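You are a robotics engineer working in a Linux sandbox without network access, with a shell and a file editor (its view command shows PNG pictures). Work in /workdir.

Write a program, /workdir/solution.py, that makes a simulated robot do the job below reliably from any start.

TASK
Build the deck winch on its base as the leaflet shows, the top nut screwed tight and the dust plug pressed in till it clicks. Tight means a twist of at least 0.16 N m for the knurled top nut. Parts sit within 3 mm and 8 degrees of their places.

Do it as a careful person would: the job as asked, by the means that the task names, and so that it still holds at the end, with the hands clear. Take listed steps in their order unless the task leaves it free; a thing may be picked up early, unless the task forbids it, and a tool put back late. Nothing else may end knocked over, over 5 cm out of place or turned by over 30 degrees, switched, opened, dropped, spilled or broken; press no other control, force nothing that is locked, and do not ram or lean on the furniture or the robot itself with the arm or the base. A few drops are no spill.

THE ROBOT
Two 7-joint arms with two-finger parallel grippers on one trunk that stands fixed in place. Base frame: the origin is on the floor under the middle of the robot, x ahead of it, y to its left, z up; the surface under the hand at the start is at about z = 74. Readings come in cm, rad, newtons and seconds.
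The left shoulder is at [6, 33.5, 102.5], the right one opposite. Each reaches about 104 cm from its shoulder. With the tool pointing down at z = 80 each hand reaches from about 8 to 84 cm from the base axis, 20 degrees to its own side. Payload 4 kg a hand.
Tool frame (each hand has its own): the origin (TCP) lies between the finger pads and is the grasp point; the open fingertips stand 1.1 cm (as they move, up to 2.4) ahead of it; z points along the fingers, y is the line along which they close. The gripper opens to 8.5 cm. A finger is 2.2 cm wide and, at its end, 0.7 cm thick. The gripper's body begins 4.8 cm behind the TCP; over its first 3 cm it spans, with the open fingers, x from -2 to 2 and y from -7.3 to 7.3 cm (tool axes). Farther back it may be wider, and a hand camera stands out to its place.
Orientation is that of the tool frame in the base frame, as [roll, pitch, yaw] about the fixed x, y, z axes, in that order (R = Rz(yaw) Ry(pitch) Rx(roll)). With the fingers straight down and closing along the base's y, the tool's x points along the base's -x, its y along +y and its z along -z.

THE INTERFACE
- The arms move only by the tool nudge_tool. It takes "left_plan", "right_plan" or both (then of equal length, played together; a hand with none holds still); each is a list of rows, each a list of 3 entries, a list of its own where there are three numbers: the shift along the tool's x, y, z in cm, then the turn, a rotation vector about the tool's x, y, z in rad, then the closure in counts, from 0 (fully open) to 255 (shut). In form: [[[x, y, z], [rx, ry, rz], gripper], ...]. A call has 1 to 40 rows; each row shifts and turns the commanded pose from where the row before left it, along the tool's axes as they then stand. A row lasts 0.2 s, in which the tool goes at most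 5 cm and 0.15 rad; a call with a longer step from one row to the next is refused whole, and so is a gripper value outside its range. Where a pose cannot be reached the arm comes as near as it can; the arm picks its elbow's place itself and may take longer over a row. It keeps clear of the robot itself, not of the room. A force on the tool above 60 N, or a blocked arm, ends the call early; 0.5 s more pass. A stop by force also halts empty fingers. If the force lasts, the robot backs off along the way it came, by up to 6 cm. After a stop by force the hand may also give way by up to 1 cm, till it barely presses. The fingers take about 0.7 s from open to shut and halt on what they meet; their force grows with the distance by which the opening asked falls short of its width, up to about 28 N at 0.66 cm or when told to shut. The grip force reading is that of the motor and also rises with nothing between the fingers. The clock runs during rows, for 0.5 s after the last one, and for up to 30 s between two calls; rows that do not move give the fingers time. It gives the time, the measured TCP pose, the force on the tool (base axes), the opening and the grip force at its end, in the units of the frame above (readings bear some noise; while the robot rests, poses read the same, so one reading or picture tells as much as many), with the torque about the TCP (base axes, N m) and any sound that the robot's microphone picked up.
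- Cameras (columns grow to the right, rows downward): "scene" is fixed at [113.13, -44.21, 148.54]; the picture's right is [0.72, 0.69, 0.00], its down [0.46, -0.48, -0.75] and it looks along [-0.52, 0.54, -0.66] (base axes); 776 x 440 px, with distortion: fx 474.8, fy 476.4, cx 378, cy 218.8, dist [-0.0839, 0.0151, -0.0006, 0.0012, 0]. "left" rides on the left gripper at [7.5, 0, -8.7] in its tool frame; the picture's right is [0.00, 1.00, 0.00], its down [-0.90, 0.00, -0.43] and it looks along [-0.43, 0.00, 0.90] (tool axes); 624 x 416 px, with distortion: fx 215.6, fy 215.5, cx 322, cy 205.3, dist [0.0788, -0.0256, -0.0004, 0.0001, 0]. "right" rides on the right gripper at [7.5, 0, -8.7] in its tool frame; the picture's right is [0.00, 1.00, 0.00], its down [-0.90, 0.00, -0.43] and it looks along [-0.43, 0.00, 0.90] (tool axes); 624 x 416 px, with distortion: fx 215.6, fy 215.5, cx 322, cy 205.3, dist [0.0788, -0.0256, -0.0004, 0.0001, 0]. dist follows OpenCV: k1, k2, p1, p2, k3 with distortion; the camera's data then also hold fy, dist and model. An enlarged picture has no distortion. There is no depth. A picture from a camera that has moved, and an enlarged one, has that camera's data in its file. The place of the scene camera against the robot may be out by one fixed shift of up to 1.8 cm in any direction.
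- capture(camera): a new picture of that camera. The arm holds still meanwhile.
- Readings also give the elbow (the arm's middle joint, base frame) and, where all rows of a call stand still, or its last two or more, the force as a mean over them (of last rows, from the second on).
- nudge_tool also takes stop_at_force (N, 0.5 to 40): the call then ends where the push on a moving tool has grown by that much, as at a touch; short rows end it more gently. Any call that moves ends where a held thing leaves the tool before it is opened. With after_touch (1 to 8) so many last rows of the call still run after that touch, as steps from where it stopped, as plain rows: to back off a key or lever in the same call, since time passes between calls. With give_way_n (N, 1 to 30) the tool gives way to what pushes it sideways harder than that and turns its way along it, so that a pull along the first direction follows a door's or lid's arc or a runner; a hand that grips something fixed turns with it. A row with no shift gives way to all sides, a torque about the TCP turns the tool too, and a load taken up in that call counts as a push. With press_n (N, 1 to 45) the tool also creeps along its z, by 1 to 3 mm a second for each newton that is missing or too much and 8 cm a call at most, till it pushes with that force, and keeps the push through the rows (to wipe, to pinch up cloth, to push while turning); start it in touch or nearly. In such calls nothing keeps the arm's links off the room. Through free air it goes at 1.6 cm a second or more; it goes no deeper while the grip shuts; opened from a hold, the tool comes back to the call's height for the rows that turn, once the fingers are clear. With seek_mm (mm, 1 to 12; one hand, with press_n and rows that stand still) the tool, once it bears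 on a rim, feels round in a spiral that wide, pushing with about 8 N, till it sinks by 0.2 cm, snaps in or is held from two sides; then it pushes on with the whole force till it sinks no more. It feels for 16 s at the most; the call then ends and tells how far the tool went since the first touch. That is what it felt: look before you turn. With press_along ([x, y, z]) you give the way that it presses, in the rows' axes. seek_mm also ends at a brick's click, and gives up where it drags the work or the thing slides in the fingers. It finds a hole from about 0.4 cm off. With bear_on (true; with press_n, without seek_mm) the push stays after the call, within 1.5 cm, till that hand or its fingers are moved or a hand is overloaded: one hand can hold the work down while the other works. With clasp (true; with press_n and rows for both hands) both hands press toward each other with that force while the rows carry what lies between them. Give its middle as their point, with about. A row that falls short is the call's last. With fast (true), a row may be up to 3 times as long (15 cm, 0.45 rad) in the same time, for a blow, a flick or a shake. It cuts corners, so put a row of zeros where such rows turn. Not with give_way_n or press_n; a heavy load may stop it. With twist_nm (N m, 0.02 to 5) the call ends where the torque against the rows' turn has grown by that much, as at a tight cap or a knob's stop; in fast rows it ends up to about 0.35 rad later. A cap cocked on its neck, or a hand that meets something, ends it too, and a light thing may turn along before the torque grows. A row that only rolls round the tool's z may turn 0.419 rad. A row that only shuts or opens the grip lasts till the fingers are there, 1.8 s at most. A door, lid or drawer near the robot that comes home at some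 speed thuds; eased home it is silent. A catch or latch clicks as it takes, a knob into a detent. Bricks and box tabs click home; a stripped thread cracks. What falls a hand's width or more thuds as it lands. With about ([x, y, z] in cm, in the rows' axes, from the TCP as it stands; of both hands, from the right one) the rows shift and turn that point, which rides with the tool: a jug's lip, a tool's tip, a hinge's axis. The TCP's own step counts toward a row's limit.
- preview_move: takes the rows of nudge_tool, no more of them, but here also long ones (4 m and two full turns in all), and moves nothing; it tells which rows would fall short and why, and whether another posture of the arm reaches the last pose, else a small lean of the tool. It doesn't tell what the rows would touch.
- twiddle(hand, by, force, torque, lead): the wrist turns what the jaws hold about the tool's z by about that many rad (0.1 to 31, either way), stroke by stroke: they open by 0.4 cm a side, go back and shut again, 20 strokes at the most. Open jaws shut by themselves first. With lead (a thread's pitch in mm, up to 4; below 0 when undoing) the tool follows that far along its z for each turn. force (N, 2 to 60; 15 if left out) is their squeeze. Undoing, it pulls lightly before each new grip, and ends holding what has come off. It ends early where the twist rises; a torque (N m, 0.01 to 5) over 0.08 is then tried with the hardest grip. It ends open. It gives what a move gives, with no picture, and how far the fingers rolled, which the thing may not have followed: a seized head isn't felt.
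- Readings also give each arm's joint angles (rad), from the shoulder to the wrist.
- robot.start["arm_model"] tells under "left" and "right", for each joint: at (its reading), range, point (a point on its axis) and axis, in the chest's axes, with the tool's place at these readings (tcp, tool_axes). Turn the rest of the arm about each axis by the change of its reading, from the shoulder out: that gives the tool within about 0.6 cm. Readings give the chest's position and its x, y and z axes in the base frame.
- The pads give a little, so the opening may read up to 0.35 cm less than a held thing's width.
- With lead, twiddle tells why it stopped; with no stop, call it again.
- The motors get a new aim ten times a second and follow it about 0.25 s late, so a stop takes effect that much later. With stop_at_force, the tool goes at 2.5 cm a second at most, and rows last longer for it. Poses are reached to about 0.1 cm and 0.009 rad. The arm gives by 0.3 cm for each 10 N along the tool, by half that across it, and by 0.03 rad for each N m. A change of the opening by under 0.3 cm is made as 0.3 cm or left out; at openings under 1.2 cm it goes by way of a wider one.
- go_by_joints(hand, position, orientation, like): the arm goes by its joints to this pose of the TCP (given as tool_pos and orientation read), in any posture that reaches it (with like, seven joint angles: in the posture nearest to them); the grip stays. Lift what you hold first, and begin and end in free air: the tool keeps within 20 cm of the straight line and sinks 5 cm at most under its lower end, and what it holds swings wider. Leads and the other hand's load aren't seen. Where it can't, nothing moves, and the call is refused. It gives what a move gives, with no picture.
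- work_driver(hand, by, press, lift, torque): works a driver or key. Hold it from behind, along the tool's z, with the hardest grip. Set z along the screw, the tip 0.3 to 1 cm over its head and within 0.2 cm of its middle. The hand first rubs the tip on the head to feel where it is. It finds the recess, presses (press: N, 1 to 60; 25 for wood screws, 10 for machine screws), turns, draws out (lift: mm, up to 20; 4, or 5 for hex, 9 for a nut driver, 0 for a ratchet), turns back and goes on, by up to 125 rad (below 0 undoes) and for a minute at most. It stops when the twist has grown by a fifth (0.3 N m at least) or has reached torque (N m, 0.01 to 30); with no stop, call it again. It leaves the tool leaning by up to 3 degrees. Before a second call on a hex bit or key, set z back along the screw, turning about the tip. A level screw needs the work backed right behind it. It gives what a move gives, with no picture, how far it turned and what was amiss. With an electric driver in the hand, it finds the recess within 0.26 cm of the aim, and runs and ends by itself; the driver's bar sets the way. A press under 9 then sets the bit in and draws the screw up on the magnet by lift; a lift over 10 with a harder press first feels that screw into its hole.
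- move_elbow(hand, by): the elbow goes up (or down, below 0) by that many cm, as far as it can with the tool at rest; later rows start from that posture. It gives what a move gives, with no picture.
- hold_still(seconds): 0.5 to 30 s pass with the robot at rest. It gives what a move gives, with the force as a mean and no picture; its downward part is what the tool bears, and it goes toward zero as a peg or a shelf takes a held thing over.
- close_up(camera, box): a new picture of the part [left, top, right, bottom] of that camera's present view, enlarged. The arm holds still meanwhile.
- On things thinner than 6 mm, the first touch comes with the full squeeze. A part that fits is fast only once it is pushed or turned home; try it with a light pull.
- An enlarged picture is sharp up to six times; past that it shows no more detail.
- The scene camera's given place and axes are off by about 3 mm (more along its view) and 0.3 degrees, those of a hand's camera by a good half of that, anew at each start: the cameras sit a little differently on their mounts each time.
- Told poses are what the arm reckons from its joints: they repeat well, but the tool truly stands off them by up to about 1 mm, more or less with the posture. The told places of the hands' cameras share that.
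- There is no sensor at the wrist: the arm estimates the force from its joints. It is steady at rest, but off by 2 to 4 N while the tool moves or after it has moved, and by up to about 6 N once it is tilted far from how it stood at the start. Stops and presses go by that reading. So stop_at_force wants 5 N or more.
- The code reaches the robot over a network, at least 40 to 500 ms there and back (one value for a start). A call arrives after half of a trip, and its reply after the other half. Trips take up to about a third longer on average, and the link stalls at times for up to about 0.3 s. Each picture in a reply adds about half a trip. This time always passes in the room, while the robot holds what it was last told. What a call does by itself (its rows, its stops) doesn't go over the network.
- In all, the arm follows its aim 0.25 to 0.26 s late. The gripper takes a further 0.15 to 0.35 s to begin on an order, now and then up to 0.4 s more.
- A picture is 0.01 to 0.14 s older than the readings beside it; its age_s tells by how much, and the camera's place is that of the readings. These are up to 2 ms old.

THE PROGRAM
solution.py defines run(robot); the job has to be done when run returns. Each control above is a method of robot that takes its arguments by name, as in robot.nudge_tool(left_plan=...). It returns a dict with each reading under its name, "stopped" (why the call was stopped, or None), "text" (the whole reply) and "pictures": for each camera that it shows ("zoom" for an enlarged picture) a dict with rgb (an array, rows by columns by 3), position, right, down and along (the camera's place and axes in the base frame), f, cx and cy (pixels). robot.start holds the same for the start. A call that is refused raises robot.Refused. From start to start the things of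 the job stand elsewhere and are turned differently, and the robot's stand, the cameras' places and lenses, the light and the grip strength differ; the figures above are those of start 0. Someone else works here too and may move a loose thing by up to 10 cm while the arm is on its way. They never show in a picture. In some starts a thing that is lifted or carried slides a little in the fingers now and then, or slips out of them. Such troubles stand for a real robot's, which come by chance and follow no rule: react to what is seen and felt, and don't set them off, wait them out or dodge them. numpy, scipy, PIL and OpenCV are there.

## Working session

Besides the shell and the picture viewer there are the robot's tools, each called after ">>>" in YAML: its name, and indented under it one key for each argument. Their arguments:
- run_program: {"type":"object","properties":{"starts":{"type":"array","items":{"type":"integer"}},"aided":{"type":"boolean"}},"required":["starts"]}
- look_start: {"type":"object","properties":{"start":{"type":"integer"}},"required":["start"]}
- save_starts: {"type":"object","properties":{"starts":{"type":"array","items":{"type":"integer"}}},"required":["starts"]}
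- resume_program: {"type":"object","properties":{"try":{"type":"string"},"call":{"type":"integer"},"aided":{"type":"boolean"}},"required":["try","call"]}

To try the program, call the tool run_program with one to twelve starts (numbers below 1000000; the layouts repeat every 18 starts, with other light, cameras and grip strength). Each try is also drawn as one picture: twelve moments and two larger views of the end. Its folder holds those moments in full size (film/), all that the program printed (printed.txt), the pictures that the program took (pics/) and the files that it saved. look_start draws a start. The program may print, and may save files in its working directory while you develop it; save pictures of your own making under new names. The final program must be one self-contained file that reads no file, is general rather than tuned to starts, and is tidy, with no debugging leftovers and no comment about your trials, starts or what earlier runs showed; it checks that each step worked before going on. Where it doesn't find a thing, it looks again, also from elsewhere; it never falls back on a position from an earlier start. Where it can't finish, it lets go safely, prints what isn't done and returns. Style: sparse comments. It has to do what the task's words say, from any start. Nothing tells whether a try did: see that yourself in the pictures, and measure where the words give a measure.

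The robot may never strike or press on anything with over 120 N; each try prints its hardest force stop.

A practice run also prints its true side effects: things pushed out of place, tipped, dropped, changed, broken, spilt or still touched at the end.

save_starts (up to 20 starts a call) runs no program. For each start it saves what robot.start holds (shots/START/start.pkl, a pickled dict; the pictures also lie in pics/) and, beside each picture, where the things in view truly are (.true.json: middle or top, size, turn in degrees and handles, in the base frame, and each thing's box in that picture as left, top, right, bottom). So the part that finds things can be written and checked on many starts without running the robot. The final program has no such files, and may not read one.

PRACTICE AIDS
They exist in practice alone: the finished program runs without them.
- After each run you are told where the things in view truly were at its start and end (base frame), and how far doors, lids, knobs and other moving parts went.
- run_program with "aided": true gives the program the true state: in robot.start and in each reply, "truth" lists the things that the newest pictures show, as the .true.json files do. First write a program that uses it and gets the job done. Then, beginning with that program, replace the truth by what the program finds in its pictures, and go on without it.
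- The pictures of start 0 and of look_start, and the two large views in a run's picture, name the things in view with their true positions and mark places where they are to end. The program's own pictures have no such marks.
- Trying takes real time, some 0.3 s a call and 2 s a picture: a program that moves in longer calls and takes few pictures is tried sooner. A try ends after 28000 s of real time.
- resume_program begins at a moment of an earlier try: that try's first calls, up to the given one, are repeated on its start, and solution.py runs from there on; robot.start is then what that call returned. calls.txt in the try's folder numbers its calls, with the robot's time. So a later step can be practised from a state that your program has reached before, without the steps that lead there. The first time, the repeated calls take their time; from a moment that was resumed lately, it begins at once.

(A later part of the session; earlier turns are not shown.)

```bash
cd /workdir && cat dev/p6_job.py
```

```text
# ---------------------------------------------------------------- the job

Step = collections.namedtuple("Step", "part y home entry")
# Heights of each part's foot over the bench: when it rests in its place, and as it begins to enter.
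STEPS = [Step(PIN, PIN_CIRCLE, 1.8, DISC), Step(PIN, -PIN_CIRCLE, 1.8, DISC),
         Step(GEAR, PIN_CIRCLE, DISC, 4.3), Step(GEAR, -PIN_CIRCLE, DISC, 4.3),
         Step(WASHER, 0, COLLAR, POST), Step(BEARING, 0, 4.7, POST), Step(SPACER, 0, 6.5, POST),
         Step(BEARING, 0, 7.7, POST), Step(SHAFT, 0, 5.8, POST), Step(DRUM, 0, 2.8, 12.2),
         Step(NUT, 0, 10.5, 12.2), Step(PLUG, 0, 11.45, 12.2)]
NUT_TRAVEL, NUT_PITCH, NUT_TORQUE = 0.6, 2, 0.3
TOUCH = 8
PATIENCE = 14
CLEAR, FAINT = 0.45, 0.25
HUNT = [ZERO, ZERO] + [rot(EZ * angle * DEG) @ EX * 0.17 for angle in (0, 180, 120, 300, 240, 60)]
OVERVIEWS = np.array([(45.5, 37, 25, 0), (45.5, 12, 0, 0), (63, 12, 180, 25), (63, 37, 180, 25)])
ELSEWHERE = np.array([(0, 0, 0, 0), (2, -4, 0, 0), (-2, 4, 0, 0)])


class Job:
    def __init__(self, robot):
        self.link, self.bench = Link(robot), Bench()
        self.arms = [Arm(self.link, name) for name in SIDE]
        self.mishap = None
        self.surveys, self.screwed, self.done = 0, 0.0, 0

    def use(self, arm):
        for other in self.arms:
            if other is not arm:
                other.park(self.bench.room())

    def clear_hands(self):
        for arm in self.arms:
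            if arm.grip:
                self.put_aside(arm)
        for arm in self.arms:
            arm.park(None if self.bench.others is None else self.bench.room())

    # -- looking

    def survey(self):
        self.clear_hands()
        views, places = [], OVERVIEWS + ELSEWHERE[self.surveys % len(ELSEWHERE)]
        self.surveys += 1
        for arm in self.arms:
            shots = []
            arm.open_to(OPEN)
            for place in places:
                arm.move(arm.aloft(*place), settle=True)
                if arm.calibration < 0.58:
                    arm.calibrate()
                shots += [(picture, arm.frame()) for picture in (arm.picture(), arm.picture([0, 0, 40], 20))]
            arm.park()
            views += [View(picture, tool @ arm.mount, tool) for picture, tool in shots]
        self.bench.read(views)
        note("survey", [(t.part.name, t.frame.o.round(1).tolist()) for t in self.bench.loose])

    def inspect(self, point, half, seen=()):
        """A close picture of a point, from above or from another side than those seen; None if out of reach."""
        room, found = self.bench.room(), []
        for arm, yaw, tilt in itertools.product(self.arms, YAWS[::2], np.array([-5, 12, 25, 45]) * DEG):
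            pose = np.r_[point - attitude(yaw, tilt) @ arm.mount([0, 0, 20]), yaw, tilt]
            rise = max(safe_heights(room, bulk(OPEN), pose[None])[0] - pose[2], 0)
            (pose,), (cost,) = arm.judge(raised(pose, rise)[None], 0)
            sameness = sum(max(1 - norm(tool_frame(pose)(arm.mount.o) - view.camera.o) / 18, 0) for view in seen)
            found.append((cost + 0.3 * rise + 3 * abs(tilt - 25 * DEG) * (not seen) + 8 * sameness + arm.parked
                          + 0.2 * abs(pose[3] - arm.pose()[3]), arm, pose))
        for cost, arm, pose in sorted(found, key=lambda option: option[0])[:12]:
            if cost < 100 and route(arm.chain, arm.joints(), room, bulk(OPEN), arm.pose(), pose):
                self.use(arm)
                arm.travel(room, pose, OPEN)
                return arm.look(point, half)
        return None

    def gauge_base(self):
        """The base, seen from near by, gives the bench's height."""
        bench = self.bench
        view = self.inspect(bench.base(EZ * DISC), 7.5)
        frame, support = max((fit([view] if view else [], BASE, bench.base.moved(EZ * z), FLAT + SPIN + shifts(EZ), 0.5)
                              for z in (-0.3, 0, 0.3)), key=lambda found: found[1])
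        note("gauge", frame.o, rotvec(frame.R), support)
        if support < 0.3:
            self.clear_hands()
            self.bench = Bench()
            raise Trouble("the base is not where it seemed to be")
        for thing in bench.loose:
            thing.frame = thing.frame.moved(EZ * (frame.o[2] - bench.level))
        bench.base, bench.level = frame, frame.o[2]

    def seek(self, seat, places):
        """Looks at places, each from three sides, till it has made out the part that belongs on a seat."""
        best, done = (0.0, None), []
        for point in places:
            if best[0] < CLEAR and all(norm(point - other) > 5 for other in done):
                done.append(point)
                views = []
                for _ in range(3):
                    views += filter(None, [self.inspect(point, 8, views)])
                if len(views) > 1:
                    best = max(best, self.bench.identify(views, seat, point), key=lambda pair: pair[0])
        if best[0] < FAINT:
            raise Trouble(f"the {seat.part.name} is not to be seen", weight=1 + len(done) // 3, where=places[0])
        return best[1]

    def approach(self, carry):
        """Brings the hand over a thing and looks; gives the pose to take it in, or None if it looks otherwise."""
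        arm, thing, part = carry.arm, carry.thing, carry.thing.part
        self.use(arm)
        arm.travel(self.bench.room(), carry.pick, part.width + SLACK)
        view, shape = arm.look(thing.middle(), part.size + 2.5), Group(thing.frame, [thing], self.bench.built())
        frame, support = fit([view], shape, thing.frame, FLAT, 0.7)
        tipped = fit([view], shape, frame, FLAT + turns(frame, frame(EZ * part.height), EX, EY), 0.1, 20.0, rough=0.05)[0]
        note(" look", frame.o - thing.frame.o, norm(rotvec(tipped.R @ frame.R.T)) / DEG, support)
        if support < 0.2 or not thing.sure and (support < 0.33 or norm(rotvec(tipped.R @ frame.R.T)) > PLUMB):
            return None
        pose, thing.frame = carry.pick + np.r_[frame.o - thing.frame.o, 0, 0], frame
        return pose

    def regauge(self, arm):
        """Looks at the held part and measures how it sits in the fingers; gives the picture."""
        part, tool = arm.grip.part, arm.frame()
        frame = tool @ arm.grip.held()
        view = arm.look(frame(EZ * part.height / 3), max(3.4, part.radius + 1.2, part.height / 1.5))
        pinch, (x, y, z) = frame(EZ * np.mean(part.band)), frame.R.T
        moves, stiffness, tries = shifts(x, y, z) + turns(frame, pinch, y), np.array([0, 0, 1500, 1500.0]), []
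        for slide, lean in itertools.product((0, -0.8, -0.4, 0.4), (0, -0.14, 0.14)):
            start = frame.moved(z * slide + np.cross(y * lean, frame.o - pinch), y * lean)
            found, support = fit([view], part, start, moves, 0.8 if tries else 0.35, stiffness, margin=-0.02)
            tries.append((support - 0.06 * bool(tries) - 0.1 * abs(slide) - 0.2 * abs(lean), found))
        tries.append(fit([view], part, frame, moves, 0.8, stiffness, margin=-0.02)[::-1])
        support, found = max(tries[:-1] + [(tries[-1][0] - 0.05, tries[-1][1])], key=lambda pair: pair[0])
        lean = rotvec(frame.R.T @ found.R)[1]
        note(" hold", frame.inverse()(found.o), lean / DEG, support, tries[0][0])
        if support > 0.2:
            if abs(lean) < 2.5 * DEG:
                start = Frame(found(EZ * np.mean(part.band)) - z * np.mean(part.band), frame.R)
                found, lean = fit([view], part, start, moves[:3], 0.2, stiffness[:3], margin=-0.02)[0], 0
            tilt = arm.grip.tilt - lean
            arm.grip = Grip(part, tilt, -attitude(0, tilt) @ tool.inverse()(found.o))
        return view

    def sight(self, arm, view, seat):
        """Where the seat is, as this picture shows the base and what is on it."""
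        base, held = self.bench.base, Thing(arm.grip.part, arm.frame() @ arm.grip.held())
        frame, support = fit([view], Group(base, self.bench.built(), [held]), base, FLAT + shifts(EZ), 0.3,
                             np.array([0, 0, 1500.0]))
        note(" base", frame.o - base.o, support)
        return seat.frame.o + (frame.o - base.o) * (support > 0.25)

    def shows(self, arm, thing):
        """Whether the hand's camera shows a thing in its place."""
        view = arm.look(thing.middle(), max(3.4, thing.part.radius + 1.2))
        others = [other for other in self.bench.built() if other is not thing]
        frame, support = fit([view], Group(thing.frame, [thing], others), thing.frame, FLAT + shifts(EZ), 0.3)
        note(" check", frame.o - thing.frame.o, support, colour_share([view], thing, others))
        return support > 0.2 and norm(frame.o - thing.frame.o) < 0.27

    # -- handling

    def take(self, carry, pose):
        arm, thing, part = carry.arm, carry.thing, carry.thing.part
        if norm((pose - arm.pose())[:2]) > 0.3:
            arm.move(np.r_[pose[:2], arm.pose()[2], pose[3:]], 1.0)
        hand = tool_frame(pose)(hand_points(hand_boxes(part.width)[:2], 0.4, 0.4))
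        depth, gap = thing.points()[:, 2].max() - hand[:, 2].min(), self.bench.room(thing).clearance(hand)[0]
        arm.move(raised(pose, max(depth, 0) + 0.8), 2.5)
        # A thin thing is taken with the fingertips on the ground.
        touched = arm.move(raised(pose, -(gap + 0.3) * (depth + gap < 0.95)), 0.5, settle=True, touch=TOUCH)
        note(" down", arm.pose() - pose, touched, arm.reading("contact_force"), "depth", depth, "gap", gap)
        self.bench.misses.append((thing, pose))
        if touched and arm.pose()[2] > pose[2] + 0.3:
            raise Trouble(f"the fingers met something above the {part.name}")
        arm.jaws(SHUT)
        note(" shut", arm.width(), arm.pose() - pose, arm.reading("contact_force"))
        lean = pose[4] - carry.grip.tilt
        offset = carry.grip.offset + (arm.pose() - pose)[:3] @ leaning(pose[3], lean) * [1, 0, 1]
        arm.grip = Grip(part, arm.pose()[4] - lean, offset)
        if not -0.45 < arm.width() - part.width < 0.25 or arm.lift(1.5, 0.5, touch=18):
            arm.release()
            raise Trouble(f"the jaws did not get the {part.name}")
        self.bench.misses.pop()
        self.bench.loose.remove(thing)

    def aim(self, arm, foot, yaw):
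        """Brings the held part's foot to a point."""
        for _ in range(3):
            arm.move(arm.grip.pose(foot, yaw), 1.0, settle=True)
            if norm((arm.foot() - foot)[:2]) < 0.05:
                break

    def insert(self, carry):
        arm, seat, part, yaw = carry.arm, carry.seat, carry.thing.part, carry.put[3]
        hover = seat.frame.o + EZ * (seat.entry + 0.9)
        # A seat beside the post is approached from outside.
        arm.travel(self.bench.room(), arm.grip.pose(hover + (hover - self.bench.base.o) * [1, 1, 0], yaw))
        if norm((arm.foot() - hover)[:2]) > 1:
            arm.move(arm.grip.pose(np.r_[hover[:2], arm.foot()[2]], yaw), 1.0)
        for attempt, aside in enumerate(HUNT):
            arm.move(arm.grip.pose(hover, yaw), 2.0, settle=True)
            foot = self.sight(arm, self.regauge(arm), seat)
            self.aim(arm, foot + aside + EZ * (seat.entry + 0.6), yaw)
            touched = arm.lift(foot[2] - arm.foot()[2] - 0.3, 0.4, settle=True, touch=TOUCH + 3 * bool(attempt))
            above = arm.foot()[2] - foot[2]
            note(" sink", arm.foot() - foot, touched, arm.reading("contact_force"), arm.width())
            if above < min(seat.entry - 0.3, 1.0):
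                return
            if 0.35 < abs(above - seat.entry) < 1.0:
                # It stands on the rim, which tells how low it hangs in the fingers.
                arm.grip = Grip(part, arm.grip.tilt, arm.grip.offset + EZ * (above - seat.entry))
            arm.lift(hover[2] - arm.foot()[2])
        raise Trouble(f"the {part.name} does not go in")

    def set_down(self, arm, grip, pose):
        """Puts the held part where a grip would hold it in a pose."""
        place, lean = tool_frame(pose) @ grip.held(), pose[4] - grip.tilt
        arm.travel(self.bench.room(), pose)
        arm.move(arm.grip.pose(place.o + EZ * 1.8, pose[3], lean), 2.0, settle=True)
        self.regauge(arm)
        arm.move(arm.grip.pose(place.o + EZ * 1.0, pose[3], lean), 1.0)
        arm.lift(-1.25, 0.3, settle=True, touch=TOUCH - 2)
        note(" set down", arm.foot() - place.o, arm.reading("contact_force"))
        thing = Thing(grip.part, Frame(np.r_[arm.foot()[:2], place.o[2]], place.R))
        self.let_go(arm)
        self.bench.loose.append(thing)

    def put_aside(self, arm):
        """Puts what the hand holds on a bare place, or at the last on what is under it."""
        room, grip = self.bench.room(), arm.grip
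        thing, points = Thing(grip.part, Frame(arm.foot())), bulk(arm.width(), grip)
        for seat in itertools.chain(*(free_seats([arm], self.bench, thing, lying) for lying in (False, True))):
            poses, costs = free_poses(room, grip, stances(Thing(grip.part, seat.frame.moved(EZ * 0.4))))
            poses, awkward = arm.judge(raised(poses, -0.4), TRAVEL)
            for pose in poses[np.argsort(costs + awkward + 0.3 * abs(poses[:, 3] - arm.pose()[3]))[:3]]:
                if route(arm.chain, arm.joints(), room, points, arm.pose(), pose):
                    return self.set_down(arm, grip, pose)
        arm.lift(self.bench.level - arm.foot()[2], 0.4, touch=TOUCH)
        self.let_go(arm)

    def let_go(self, arm):
        arm.release()
        arm.lift(2.0, 0.7, settle=True)

    def fit_part(self, step):
        bench, part = self.bench, step.part
        seat = Seat(part, Frame(bench.base([0, step.y, step.home])), step.entry - step.home)
        self.link.clicked = False
        while sum(thing.part is part for thing in bench.loose + bench.fitted) < COUNTS[part]:
            thing = self.seek(seat, bench.hiding_places(seat, bench.base.o if self.mishap is None else self.mishap))
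            if seat.holds(thing):
                return bench.fitted.append(seat)
            bench.adopt(thing)
        carry = self.pick_for(seat)
        self.insert(carry)
        if part is PLUG:
            self.press(carry.arm)
        self.let_go(carry.arm)
        if not self.shows(carry.arm, seat) and not seat.holds(self.seek(seat, [seat.middle()])):
            raise Trouble(f"the {part.name} is not in its place")
        bench.fitted.append(seat)

    def pick_for(self, seat):
        """Takes a part in a grip that suits its seat, by way of other places where it has to."""
        bench, part = self.bench, seat.part
        for _ in range(8):
            things = [thing for thing in bench.loose if thing.part is part]
            on_base = [thing for thing in things if abs(bench.base.inverse()(thing.middle())[:2]).max() < 7]
            carry = first_carry(self.arms, bench, on_base or things, seat)
            if carry is None:
                raise Trouble(f"the {part.name} cannot be taken", weight=3)
            note("take", part.name, carry.arm.name, carry.thing.middle(), "cost", carry.cost, "grip", carry.grip.offset, carry.grip.tilt / DEG, "pick", carry.pick[3:] / DEG, "put", carry.put[:3], carry.put[3:] / DEG, "direct" * (carry.seat is seat))
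            pose = self.approach(carry)
            if pose is None:
                bench.loose.remove(carry.thing)
                bench.misses.append((carry.thing, carry.pick))
                bench.adopt(self.seek(seat, [carry.thing.middle()]))
                continue
            self.take(carry, pose)
            if carry.seat is seat:
                return carry
            self.set_down(carry.arm, carry.grip, carry.put)
        raise Trouble(f"the {part.name} does not come to hand")

    def reach_over(self, thing, height, opening):
        """Brings a hand upright over a fitted thing, the fingertips a little above a height on it."""
        room, grip, found = self.bench.room(), Grip(thing.part, 0.0, EZ * (height + tip_ahead(opening))), []
        for arm in self.arms:
            poses, costs = arm.judge(np.array([grip.pose(thing.frame.o, yaw) for yaw in YAWS]), 2.0)
            costs += 0.5 * abs(poses[:, 3] - arm.mid_yaw) + 0.3 * abs(poses[:, 3] - arm.pose()[3]) + arm.parked
            found += [(cost, arm, pose) for cost, pose in zip(costs, poses)]
        for _, arm, pose in sorted(found, key=lambda option: option[0])[:20]:
            if route(arm.chain, arm.joints(), room, bulk(opening), arm.pose(), pose):
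                self.use(arm)
                arm.travel(room, pose, opening)
                arm.move(raised(pose, 1.5), 1.0, settle=True)
                return arm, pose
        raise Trouble(f"the {thing.part.name} is out of reach")

    def tighten(self, nut):
        arm, pose = self.reach_over(nut, 0.45 - min(self.screwed, NUT_TRAVEL), NUT.width + SLACK)
        arm.move(pose, 0.5, settle=True, touch=TOUCH)
        for _ in range(5):
            reply = arm.call("twiddle", hand=arm.name, by=12.0, force=25, torque=NUT_TORQUE, lead=NUT_PITCH)
            self.screwed += reply["fingers rolled"] / (2 * math.pi) * NUT_PITCH / 10
            tight = "torque asked" in (reply["stopped"] or "")
            note(" twiddle", self.screwed, reply["stopped"], arm.pose(), reply.get("heard"))
            if tight:
                break
        arm.open_to(arm.width())
        arm.lift(2.0, 0.7, settle=True)
        down = Thing(NUT, nut.frame.moved(-EZ * NUT_TRAVEL))
        if not tight or not (self.shows(arm, down) or self.screwed > 0.8 * NUT_TRAVEL):
            raise Trouble("the top nut is not down tight", weight=3)
        nut.frame = down.frame

    def press(self, arm):
        for force in (16, 24, 32):
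            if not self.link.clicked:
                arm.lift(-3.0, 0.2, settle=True, touch=force)
                note(" press", arm.pose(), arm.reading("contact_force"), self.link.readings.get("heard"))

    def push_home(self, plug):
        """Presses with the shut fingertips on a plug that has not clicked yet."""
        arm, _ = self.reach_over(plug, PLUG.height, 0.0)
        self.press(arm)
        arm.lift(2.0, 0.7, settle=True)
        if not self.link.clicked:
            raise Trouble("the dust plug did not click", weight=5)

    # -- the whole

    def persist(self, action, *arguments):
        """Does something; after each trouble it clears the hands, surveys the bench anew and tries again."""
        patience = PATIENCE
        while patience > 0:
            try:
                if patience < PATIENCE or not self.surveys:
                    self.survey()
                return action(*arguments)
            except Trouble as trouble:
                note("TROUBLE", trouble, trouble.where)
                print(f"Trouble: {trouble}.")
                patience -= trouble.weight
                if trouble.where is not None:
                    self.mishap = trouble.where
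        raise GiveUp

    def build(self):
        self.persist(self.gauge_base)
        for step in STEPS:
            self.persist(self.fit_part, step)
            if step.part is NUT:
                self.persist(self.tighten, self.bench.fitted[-1])
            if step.part is PLUG and not self.link.clicked:
                self.persist(self.push_home, self.bench.fitted[-1])
            self.done += 1

    def withdraw(self):
        for _ in range(4):
            try:
                return self.clear_hands()
            except Trouble as trouble:
                print(f"Trouble: {trouble}.")


def run(robot):
    job = Job(robot)
    try:
        job.build()
        print("The winch is built.")
    except GiveUp:
        print(f"Gave up. Not done: {', '.join(step.part.name for step in STEPS[job.done:])}.")
    finally:
        job.withdraw()
```

```bash
cd /workdir && cat dev/hooks.py dev/h_drop.py dev/rn.py dev/off.py dev/build.py tmp/ed.py; ls; ls tmp | head -100
```

```text
import pickle, traceback, gzip
np.set_printoptions(precision=2, suppress=True, linewidth=200)
LOG, SNAPS, JOB = [], [], []
NOTES = open("notes.txt", "w")
def note(*a):
    print(f"[{len(LOG)}]", *[f"{x:.2f}" if isinstance(x, (float, np.floating)) else x for x in a], file=NOTES, flush=True)
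class Logger:
    def __init__(s, robot): s.robot, s.start, s.Refused = robot, robot.start, robot.Refused
    def __getattr__(s, name):
        def call(**k):
            r = getattr(s.robot, name)(**k)
            LOG.append((name, k, {a: b for a, b in r.items() if a != "pictures"}, {c: {a: b for a, b in p.items() if a != "rgb"} for c, p in r.get("pictures", {}).items()}))
            odd = [a for a in r if "reach" in a or a == "heard"]
            if odd or (r.get("stopped") and "stop_at_force" not in k): note("  *", name, r.get("stopped"), {a: r[a] for a in odd})
            return r
        return call
def snap(label, **more):
    job = JOB[0]; b = job.bench
    fr = lambda f: None if f is None else (f.o.copy(), f.R.copy())
    th = lambda ts: [(t.part.name, fr(t.frame)) for t in ts]
    h = lambda m: None if m is None else m.astype(np.float16)
    SNAPS.append(dict(more, call=len(LOG), label=label, done=job.done, level=b.level, base=fr(b.base), leaflet=fr(b.leaflet),
                      others=h(b.others), fixed=h(b.fixed), top=b.top, loose=th(b.loose), fitted=th(b.fitted),
                      arms=[dict(mount=fr(a.mount), calibration=a.calibration, closure=a.closure, parked=a.parked, turned=a.turned, mid_yaw=a.mid_yaw, joints=a.joints(),
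                                 grip=a.grip and (a.grip.part.name, a.grip.tilt, a.grip.offset)) for a in job.arms]))
def hook(cls, name):
    def deco(outer):
        inner = getattr(cls, name)
        setattr(cls, name, lambda s, *a, **k: outer(inner, s, *a, **k))
    return deco
TRUE = {'gear pin': PIN, 'winch gear': GEAR, 'thrust washer': WASHER, 'roller bearing': BEARING, 'bearing spacer': SPACER, 'drive shaft': SHAFT, 'winch drum': DRUM, 'knurled top nut': NUT, 'dust plug': PLUG}
def true_of(part, n=1):
    seen = {tuple(t['centre']): t['tilt'] for l in [l for l in LOG if l[3]][-n:] for t in l[2].get('truth', []) if TRUE.get(t['name']) is part}
    return list(seen.items())
@hook(Job, "__init__")
def _(inner, s, robot): JOB.append(s); inner(s, robot)
@hook(Job, "pick_for")
def _(inner, s, seat): snap("pick_for", seat=(seat.part.name, seat.frame.o, seat.entry)); return inner(s, seat)
@hook(Arm, "look")
def _(inner, s, *a):
    v = inner(s, *a); v.call = len(LOG); return v
@hook(Bench, "identify")
def _(inner, s, views, seat, point):
    snap("identify", views=[v.call for v in views], seat=(seat.part.name, seat.frame.o, seat.entry), point=point)
    like, t = inner(s, views, seat, point)
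    note("identify", seat.part.name, "at", point.round(0), "->", like, t and t.middle(), t and round(math.acos(np.clip(t.frame.R[2, 2], -1, 1)) / DEG), "true", true_of(seat.part, 3))
    return like, t
_run = run
def run(robot):
    try: _run(Logger(robot))
    except Exception: traceback.print_exc(file=__import__("sys").stdout); traceback.print_exc(file=NOTES)
    finally:
        pickle.dump(LOG, open("log.pkl", "wb"))
        note("clock", [l[2]["clock"] for l in LOG if "clock" in l[2]][-1:])
        st = {k: v for k, v in robot.start.items() if k != "pictures"}
        st["pictures"] = {c: {a: b for a, b in p.items() if a != "rgb"} for c, p in robot.start.get("pictures", {}).items()}
        pickle.dump((st, SNAPS), gzip.open("snaps.pkl.gz", "wb"))
# practice only: opens the fingers part way through a carry, once per step; a step that fails is skipped
RNG, DROPPED = [None], set()
@hook(Job, "insert")
def _(inner, s, carry):
    if RNG[0] is None: RNG[0] = np.random.default_rng(int(s.bench.base.o[0] * 1e6) % 100000)
    rng, arm = RNG[0], carry.arm
    if s.done in DROPPED or s.done not in DROP_STEPS or rng.random() > DROP_SHARE:
        DROPPED.add(s.done)
        return inner(s, carry)
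    DROPPED.add(s.done)
    seat = carry.seat; hover = seat.frame.o + EZ * (seat.entry + 0.9)
    goal = arm.grip.pose(hover + (hover - s.bench.base.o) * [1, 1, 0], carry.put[3])
    way = route(arm.chain, arm.joints(), s.bench.room(), bulk(arm.width(), arm.grip), arm.pose(), goal, low=True)[0]
    k = int(len(way) * rng.random() ** 0.6) + 1
    arm.move(way[0], 2.5); arm.move(way[:k], 2.5)
    tip = rng.uniform(-0.35, 0.35)
    arm.move(arm.pose() + [0, 0, 1.5 * abs(tip), 0, tip])
    note("DROP", seat.part.name, "from", arm.foot() - s.bench.base.o, "tip", tip / DEG)
    where = arm.pose()[:3]; arm.release()
    raise Trouble("induced drop", where=where)
@hook(Job, "persist")
def _(inner, s, action, *a):
    try: return inner(s, action, *a)
    except GiveUp:
        note("SKIPPED", STEPS[s.done].part.name); print("SKIPPED", STEPS[s.done].part.name)
        s.clear_hands()
        if action == s.fit_part:
            step = a[0]; have = [t for t in s.bench.loose if t.part is step.part]
            s.bench.fitted.append(Seat(step.part, Frame(s.bench.base([0, step.y, step.home])), step.entry - step.home))
PATIENCE, DROP_STEPS, DROP_SHARE = 7, range(12), 0.75
"""access to a dev run: snapshots and views by call number"""
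exec(open('/workdir/dev/off.py').read())
import gzip
PARTS={p.name:p for p in COUNTS}
TRUE={'gear pin':PIN,'winch gear':GEAR,'thrust washer':WASHER,'roller bearing':BEARING,'bearing spacer':SPACER,'drive shaft':SHAFT,'winch drum':DRUM,'knurled top nut':NUT,'dust plug':PLUG}
class Run:
    def __init__(s,name):
        s.dir='/workdir/runs/'+name; s.log=pickle.load(open(s.dir+'/log.pkl','rb')); s.start,s.snaps=pickle.load(gzip.open(s.dir+'/snaps.pkl.gz'))
        files=sorted(f for f in glob.glob(s.dir+'/pics/*.png') if not f.split('/')[-1].startswith('000')); s.file={}; s.last={}; last=None
        for i,(n,k,r,p) in enumerate(s.log,1):
            if 'left_tool_pos' in r: last=r
            if p: s.file[i]=files.pop(0)
            s.last[i]=last
        s.mount={h:Frame(*a['mount']) for h,a in zip(SIDE,s.snaps[-1]['arms'])}
        import os
        s.notes=open(s.dir+('/notes.txt' if os.path.exists(s.dir+'/notes.txt') else '/printed.txt')).read().splitlines()
    def view(s,i):
        h=s.log[i-1][1]['camera']; r=s.last[i]; tool=Frame(r[h+'_tool_pos'],euler(r[h+'_orientation']))
        return View(load(s.file[i][:-4]),tool@s.mount[h],tool,r[h+'_grip_width'])
    def truth(s,i,part=None): return [t for t in s.log[i-1][2].get('truth',[]) if part is None or TRUE.get(t['name']) is part]
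    def snap(s,i): return [d for d in s.snaps if d['call']<=i][-1]
    def bench(s,i):
        d=i if isinstance(i,dict) else s.snap(i); b=Bench(); b.level=d['level']; b.base=Frame(*d['base']); b.leaflet=Frame(*d['leaflet']); b.others=d['others'].astype(np.float32)
        b.fixed=d.get('fixed',s.snaps[0]['others']).astype(np.float32); b.top=d.get('top',b.fixed<7)
        b.loose,b.fitted=([Thing(PARTS[n],Frame(*f)) for n,f in d[k]] for k in ('loose','fitted')); return b
def seat_of(d): n,o,e=d['seat']; return Seat(PARTS[n],Frame(o),e)
def tilt_of(t): return round(math.acos(np.clip(t.frame.R[2,2],-1,1))/DEG)
import glob, json, pickle, sys, time
sys.path.insert(0,'/workdir/tmp'); sys.path.insert(0,'/workdir/dev')
for _f in sorted(glob.glob('/workdir/dev/p[0-9]_*.py')): exec(compile(open(_f).read(),_f,'exec'))
from meas import load
def note(*a): print(*a)
from mont import mont
np.set_printoptions(precision=3, suppress=True, linewidth=170)
def euler(o): return rot(EZ*o[2])@rot(EY*o[1])@rot(EX*o[0])
_a=np.array([-.4302,0,.9027]); _a/=norm(_a)
def nominal(h): return Frame([7.507,0,-8.709 if h=='left' else -8.752],np.stack([EY,np.cross(_a,EY),_a],1))
def shots(run):
    log=pickle.load(open(run+'/log.pkl','rb')); files=sorted(glob.glob(run+'/pics/*.png'))[3:]; out=[]; last=None
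    for n,k,r,p in log:
        if 'left_tool_pos' in r: last=r
        if p:
            h=k['camera']; f=files.pop(0)
            out.append(dict(h=h,pic=load(f[:-4]),box=k.get('box'),tool=None if h=='scene' else Frame(last[h+'_tool_pos'],euler(last[h+'_orientation'])),w=last.get(h+'_grip_width'),f=f))
    return out
def overlay(v,shape,frame,margin=0.06,gamma=1,col=(0,0,255),im=None,k=1):
    if im is None: im=cv2.resize(cv2.cvtColor((255*(np.clip(v.rgb,0,255)/255)**gamma).astype(np.uint8),cv2.COLOR_RGB2BGR),None,fx=k,fy=k,interpolation=cv2.INTER_CUBIC)
    P=frame(shape.edges(frame.inverse()(v.camera.o))[0]); P=P[v.sees(P,margin)]
    for u in (v.pixels(P)+.5)*k-.5: cv2.circle(im,(int(round(u[0])),int(round(u[1]))),1,col,-1)
    return im
RUNS={int(d.split('start')[1])%18:d for d in glob.glob('/workdir/runs/007_*')+glob.glob('/workdir/runs/019_*')+glob.glob('/workdir/runs/020_*')}
def truth(s):
    T={}
    for f in glob.glob(f'/workdir/shots/{s%18}/pics/*.true.json'):
        for t in json.load(open(f))['things']: T[(t['name'],tuple(t['centre']))]=t
    return list(T.values())
def bgr(v,gamma=1): return cv2.cvtColor((255*(np.clip(v.rgb,0,255)/255)**gamma).astype(np.uint8),cv2.COLOR_RGB2BGR)
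def survey_views(s):
    S=shots(RUNS[s]); M={}; V=[]
    for sh in S:
        if sh['box'] and sh['box'][1]==190:
            m=nominal(sh['h']); v=View(sh['pic'],m,None)
            fr,sup=max([fit([v],pad_edges(OPEN),Frame(m.R[:,2]*d),shifts(*m.R.T),0.5) for d in (-.6,-.3,0,.3,.6)],key=lambda a:a[1])
            M[sh['h']]=m.moved(-fr.o)
    for sh in S:
        if not(sh['box'] and sh['box'][1]>150):
            v=View(sh['pic'],sh['tool']@M[sh['h']],sh['tool']); v.h=sh['h']; V.append(v)
    return V
import glob, sys, re
src = "".join(open(f).read() for f in sorted(glob.glob('/workdir/dev/p[0-9]_*.py')))
if 'final' in sys.argv: src = "".join(l for l in src.splitlines(True) if not l.lstrip().startswith('note('))
else: src += open('/workdir/dev/hooks.py').read() + "".join(open(f).read() for f in sys.argv[1:])
compile(src, 'solution.py', 'exec'); open('/workdir/solution.py', 'w').write(src); print(len(src.splitlines()), 'lines')
def sub(f,a,b,n=1):
    f='/workdir/dev/'+f; s=open(f).read(); assert s.count(a)>=1,(f,a); assert n!=1 or s.count(a)==1,(f,a,s.count(a)); open(f,'w').write(s.replace(a,b))
def between(f,a,b,new):
    f='/workdir/dev/'+f; s=open(f).read(); i=s.index(a); j=s.index(b,i) if b else len(s); open(f,'w').write(s[:i]+new+s[j:])
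P1,P2,P3,P4,P5,P6='p1_shapes.py p2_vision.py p3_survey.py p4_plan.py p5_arm.py p6_job.py'.split()
bak
dev
pics
runs
shots
solution.py
start0
tmp
a.png
a.txt
b.png
ba.py
benches.pkl
body.py
dry.py
ed.py
fixed.pkl
hand.py
ik.py
lg.py
m.png
m0.png
m1.png
m2.png
mock.py
mock.txt
mont.py
noise.py
pad.py
pk.py
q0.npy
rad.py
sol_021.py
t1.py
t10.py
t11.py
t12.py
t13.py
t14.py
t15.py
t2.py
t3.py
t4.py
t40.py
t41.py
t42.py
t43.py
t44.py
t45.py
t5.py
t6.py
t7.py
t8.py
t9.py
```

```bash
cd /workdir && cat tmp/dry.py tmp/t45.py tmp/lg.py tmp/pk.py tmp/mont.py; ls tries | tail -30; df -h . | tail -1
```

```text
"""kinematic dry run of the whole job: no pictures, no contacts"""
exec(open('/workdir/tmp/mock.py').read().split("STEPS=[")[0])
from scipy.spatial.transform import Rotation as Rot
VERB=False; SHOW=('take',)
def note(*a):
    if VERB or str(a[0]).startswith(SHOW): print('  ',*[round(x,2) if isinstance(x,float) else x for x in a])
class Dry:
    class Refused(Exception): pass
    def __init__(s,st):
        s.start=st; s.r={k:v for k,v in st.items() if k not in('pictures','arm_model')}; s.chain={h:Chain(st,h) for h in SIDE}; s.n=0; s.clock=0; s.script={}; s.held={h:0 for h in SIDE}
        s.q={h:np.array(st[h+'_joint angles'],float) for h in SIDE}; s.maxsw=0
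        for h in SIDE: s.put(h)
    def put(s,h):
        f=s.chain[h].forward(s.q[h])[0]; s.r[h+'_joint angles']=s.q[h].copy(); s.r[h+'_tool_pos']=f.o; s.r[h+'_orientation']=Rot.from_matrix(f.R).as_euler('xyz')
    def reply(s,**k): s.n+=1; return dict(s.r,**dict(dict(stopped=None),**k))
    def nudge_tool(s,stop_at_force=None,**plans):
        extra={}
        for key,rows in plans.items():
            if not key.endswith('_plan'): continue
            h=key[:-5]; c=s.chain[h]; goal=c.forward(s.q[h])[0]; assert 1<=len(rows)<=40,len(rows); s.clock+=0.7+0.2*len(rows)
            for sh,tu,g in rows:
                assert norm(sh)<=5 and norm(tu)<=0.15,(sh,tu)
                goal=goal@Frame(sh,rot(tu))
                for _ in range(4):
                    tool,P,A=c.forward(s.q[h]); J=np.r_[np.cross(A,tool.o-P).T/100,A.T]
                    s.q[h]=s.q[h]+J.T@np.linalg.solve(J@J.T+1e-6*np.eye(6),np.r_[(goal.o-tool.o)/100,rotvec(goal.R@tool.R.T)])
                if (s.q[h]<c.low).any() or (s.q[h]>c.high).any(): print('   JOINT LIMIT',h,s.q[h])
            w=OPEN-g*0.0336
            if g==255:
                if not s.held[h] and len(rows)==1:
                    t=min(s.job.bench.loose+s.job.bench.fitted,key=lambda t:norm(t.middle()-goal.o)); s.held[h]=t.part.width*(norm(t.middle()-goal.o)<8)
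                w=s.held[h]
            else: s.held[h]=0
            s.r[h+'_grip_width']=w; s.put(h)
            if stop_at_force and stop_at_force>12:
                extra['heard']='snap'
        return s.reply(**extra)
    def twiddle(s,**k): return s.reply(**{'stopped':'the twist at the wrist rose to the torque asked for','fingers rolled':18.9})
    def capture(s,camera,**k): return s.reply(pictures={camera:s.start['pictures'][camera],'zoom':s.start['pictures'][camera]})
    close_up=capture
    def hold_still(s,**k): return s.reply()
class View:
    def __init__(s,p,camera,*a,**k): s.camera=camera
def fit(views,shape,frame,*a,**k): return frame,0.6
Arm.calibrate=lambda s:None
def colour_share(*a): return 1.0
def dry(s,prepare=None):
    robot=Dry(pickle.load(open(f'/workdir/shots/{s}/start.pkl','rb'))); job=robot.job=Job(robot); b0=bench(s)
    def read(views):
        if job.bench.base is None: job.bench.base,job.bench.leaflet,job.bench.others,job.bench.loose=b0.base,b0.leaflet,b0.others,b0.loose; job.bench.fixed=b0.others.copy()
        return True
    job.bench.read=read
    if prepare: prepare(job,robot)
    t=time.time(); job.build(); job.withdraw(); print('layout',s,'calls',robot.n,'clock',round(robot.clock),'cpu',round(time.time()-t,1))
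if __name__=='__main__':
    def prep(job,robot):
        ins=job.insert; n=[0]
        def insert(c):
            n[0]+=1
            if n[0] in (2,7): raise Trouble('test')
            ins(c)
        job.insert=insert
    for s in map(int,sys.argv[1:]): dry(s,prep)
exec(open('/workdir/dev/rn.py').read())
def swivel(ch,q,side):
    p=ch.forward(q)[1]; u=(p[5]-p[1])/norm(p[5]-p[1]); e=p[3]-p[1]; e-=u*(e@u); up=EZ-u*u[2]; return round(math.degrees(math.atan2(np.cross(up,e)@u,up@e)))*-side
for d in sorted(glob.glob('runs/022_*'))[::2]+sorted(glob.glob('runs/023_*')):
    R=Run(d[5:]); out=[]
    for h in SIDE:
        ch=Chain(R.start,h); Q=np.array([l[2][h+'_joint angles'] for l in R.log if h+'_joint angles' in l[2]]); sw=[swivel(ch,q,SIDE[h]) for q in Q[::3]]
        out.append(f"q6min {Q[:,5].min():.2f} |q5|max {abs(Q[:,4]).max():.2f} swivel {min(sw)}..{max(sw)}")
    print(d[5:],*out,sep=' | ')
import pickle, sys, numpy as np
np.set_printoptions(precision=2,suppress=True,linewidth=200)
def show(run,a,b,names=()):
    log=pickle.load(open(f'/workdir/runs/{run}/log.pkl','rb')); t=None
    for i,(n,k,r,p) in enumerate(log,1):
        c=r.get('clock')
        if a<=i<=b:
            h='left' if 'left_plan' in k or k.get('hand',k.get('camera'))=='left' else 'right'
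            if c is not None: print(i,n[:5],h[0],len(k.get(h+'_plan',[])),f"t{c:.1f}(+{c-t:.1f})",np.array(r[h+'_tool_pos']),'w',r[h+'_grip_width'],'F',np.array(r.get(h+'_mean force',r[h+'_contact_force'])).round(1),(r['stopped'] or '')[:42],r.get('heard') or '',{x:y for x,y in r.items() if 'short' in x or 'reach' in x or 'short' in str(y) and x!='text'} or '')
            else: print(i,n[:5],h[0],[(x['name'][-7:],x['centre'],x['tilt']) for x in r.get('truth',[]) if any(m in x['name'] for m in names)])
        if c: t=c
if __name__=='__main__': show(sys.argv[1],int(sys.argv[2]),int(sys.argv[3]),sys.argv[4:])
import pickle,glob
def pic(run,call):
    log=pickle.load(open(f'/workdir/runs/{run}/log.pkl','rb')); files=sorted(glob.glob(f'/workdir/runs/{run}/pics/*.png'))[3:]
    return files[sum(bool(l[3]) for l in log[:call])-1]
if __name__=='__main__':
    import sys; print(*[pic(*(lambda a:(a[0],int(a[1])))(x.split(':'))) for x in sys.argv[1:]])
import cv2, numpy as np, sys
def mont(files, cols, out, scale=1.0, labels=None):
    ims=[cv2.imread(f) if isinstance(f,str) else f for f in files]
    ims=[cv2.resize(i,None,fx=scale,fy=scale,interpolation=cv2.INTER_AREA if scale<1 else cv2.INTER_CUBIC) for i in ims]
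    h=max(i.shape[0] for i in ims); w=max(i.shape[1] for i in ims)
    rows=(len(ims)+cols-1)//cols
    M=np.zeros((rows*h,cols*w,3),np.uint8)
    for k,i in enumerate(ims):
        r,c=divmod(k,cols); M[r*h:r*h+i.shape[0],c*w:c*w+i.shape[1]]=i
        if labels: cv2.putText(M,str(labels[k]),(c*w+4,r*h+16),cv2.FONT_HERSHEY_SIMPLEX,0.5,(0,255,255),1)
    cv2.imwrite(out,M)
if __name__=="__main__":
    mont(sys.argv[4:],int(sys.argv[2]),sys.argv[1],float(sys.argv[3]),[f.split('/')[-1] for f in sys.argv[4:]])
/dev/vda        252G  3.7G   78G   5% /ls: cannot access 'tries': No such file or directory
```

```bash
cd /workdir && ls runs | tail -26; for d in runs/023_*; do echo $d; grep TROUBLE $d/notes.txt | sed 's/^\[[0-9]*\] TROUBLE //; s/\[.*//; s/None//' | sort | uniq -c | sort -rn | awk '{printf "%s;", $0}' | tr -s ' '; echo; grep -c SKIPPED $d/notes.txt; done
```

```text
020_start35
021_start1
022_start0
022_start10
022_start12
022_start14
022_start16
022_start17
022_start3
022_start4
022_start5
022_start6
022_start7
022_start8
023_start1
023_start11
023_start12
023_start13
023_start15
023_start2
023_start3
023_start4
023_start5
023_start6
023_start8
023_start9
runs/023_start1
 7 induced drop ; 2 the gear pin cannot be taken ; 2 the dust plug did not click ; 2 the drive shaft cannot be taken ; 1 the jaws did not get the dust plug ; 1 the gear pin is not to be seen ; 1 the dust plug is not to be seen ;
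4
runs/023_start11
 10 induced drop ; 2 the gear pin cannot be taken ;
1
runs/023_start12
 9 induced drop ; 1 the top nut is not to be seen ; 1 the roller bearing left the fingers ; 1 the jaws did not get the gear ; 1 the jaws did not get the drive shaft ; 1 the gear cannot be taken ; 1 the drive shaft left the fingers ;
0
runs/023_start13
 7 the left arm has no free way ;
1
runs/023_start15
 6 the right arm has no free way ; 3 induced drop ; 2 the gear pin cannot be taken ;
2
runs/023_start2
 5 induced drop ; 3 the jaws did not get the gear ; 3 the bearing spacer is not to be seen ; 2 the thrust washer cannot be taken ; 2 the left arm fell short ; 2 the jaws did not get the thrust washer ; 2 the gear pin cannot be taken ; 1 the left arm has no free way ; 1 the gear pin is not to be seen ; 1 the gear is not to be seen ; 1 the gear cannot be taken ; 1 the drive shaft is not to be seen ;
5
runs/023_start3
 6 the right arm has no free way ; 6 induced drop ; 2 the thrust washer cannot be taken ; 2 the roller bearing is not to be seen ; 2 the bearing spacer cannot be taken ; 1 the jaws did not get the thrust washer ; 1 the jaws did not get the bearing spacer ; 1 the gear cannot be taken ;
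4
runs/023_start4
 6 induced drop ; 2 the thrust washer cannot be taken ; 2 the gear pin cannot be taken ; 2 the dust plug did not click ; 2 the dust plug cannot be taken ; 2 the bearing spacer is not to be seen ; 1 the jaws did not get the thrust washer ; 1 the jaws did not get the gear pin ; 1 the gear pin is not to be seen ; 1 the drive shaft cannot be taken ;
5
runs/023_start5
 5 induced drop ; 2 the thrust washer cannot be taken ; 2 the bearing spacer is not to be seen ; 1 the right arm was stopped: stopped in row 11 (right hand): the arm was blocked (forearm on something outside); the commanded pose is now the measured one ; 1 the right arm has no free way ; 1 the jaws did not get the thrust washer ;
2
runs/023_start6
 6 the left arm has no free way ; 2 induced drop ;
1
runs/023_start8
 7 induced drop ; 3 the jaws did not get the thrust washer ; 3 the gear pin cannot be taken ; 2 the dust plug did not click ; 1 the gear pin is not to be seen ; 1 the dust plug is not in its place ;
2
runs/023_start9
 4 the right arm fell short ; 2 the right arm has no free way ; 1 induced drop ;
1
```

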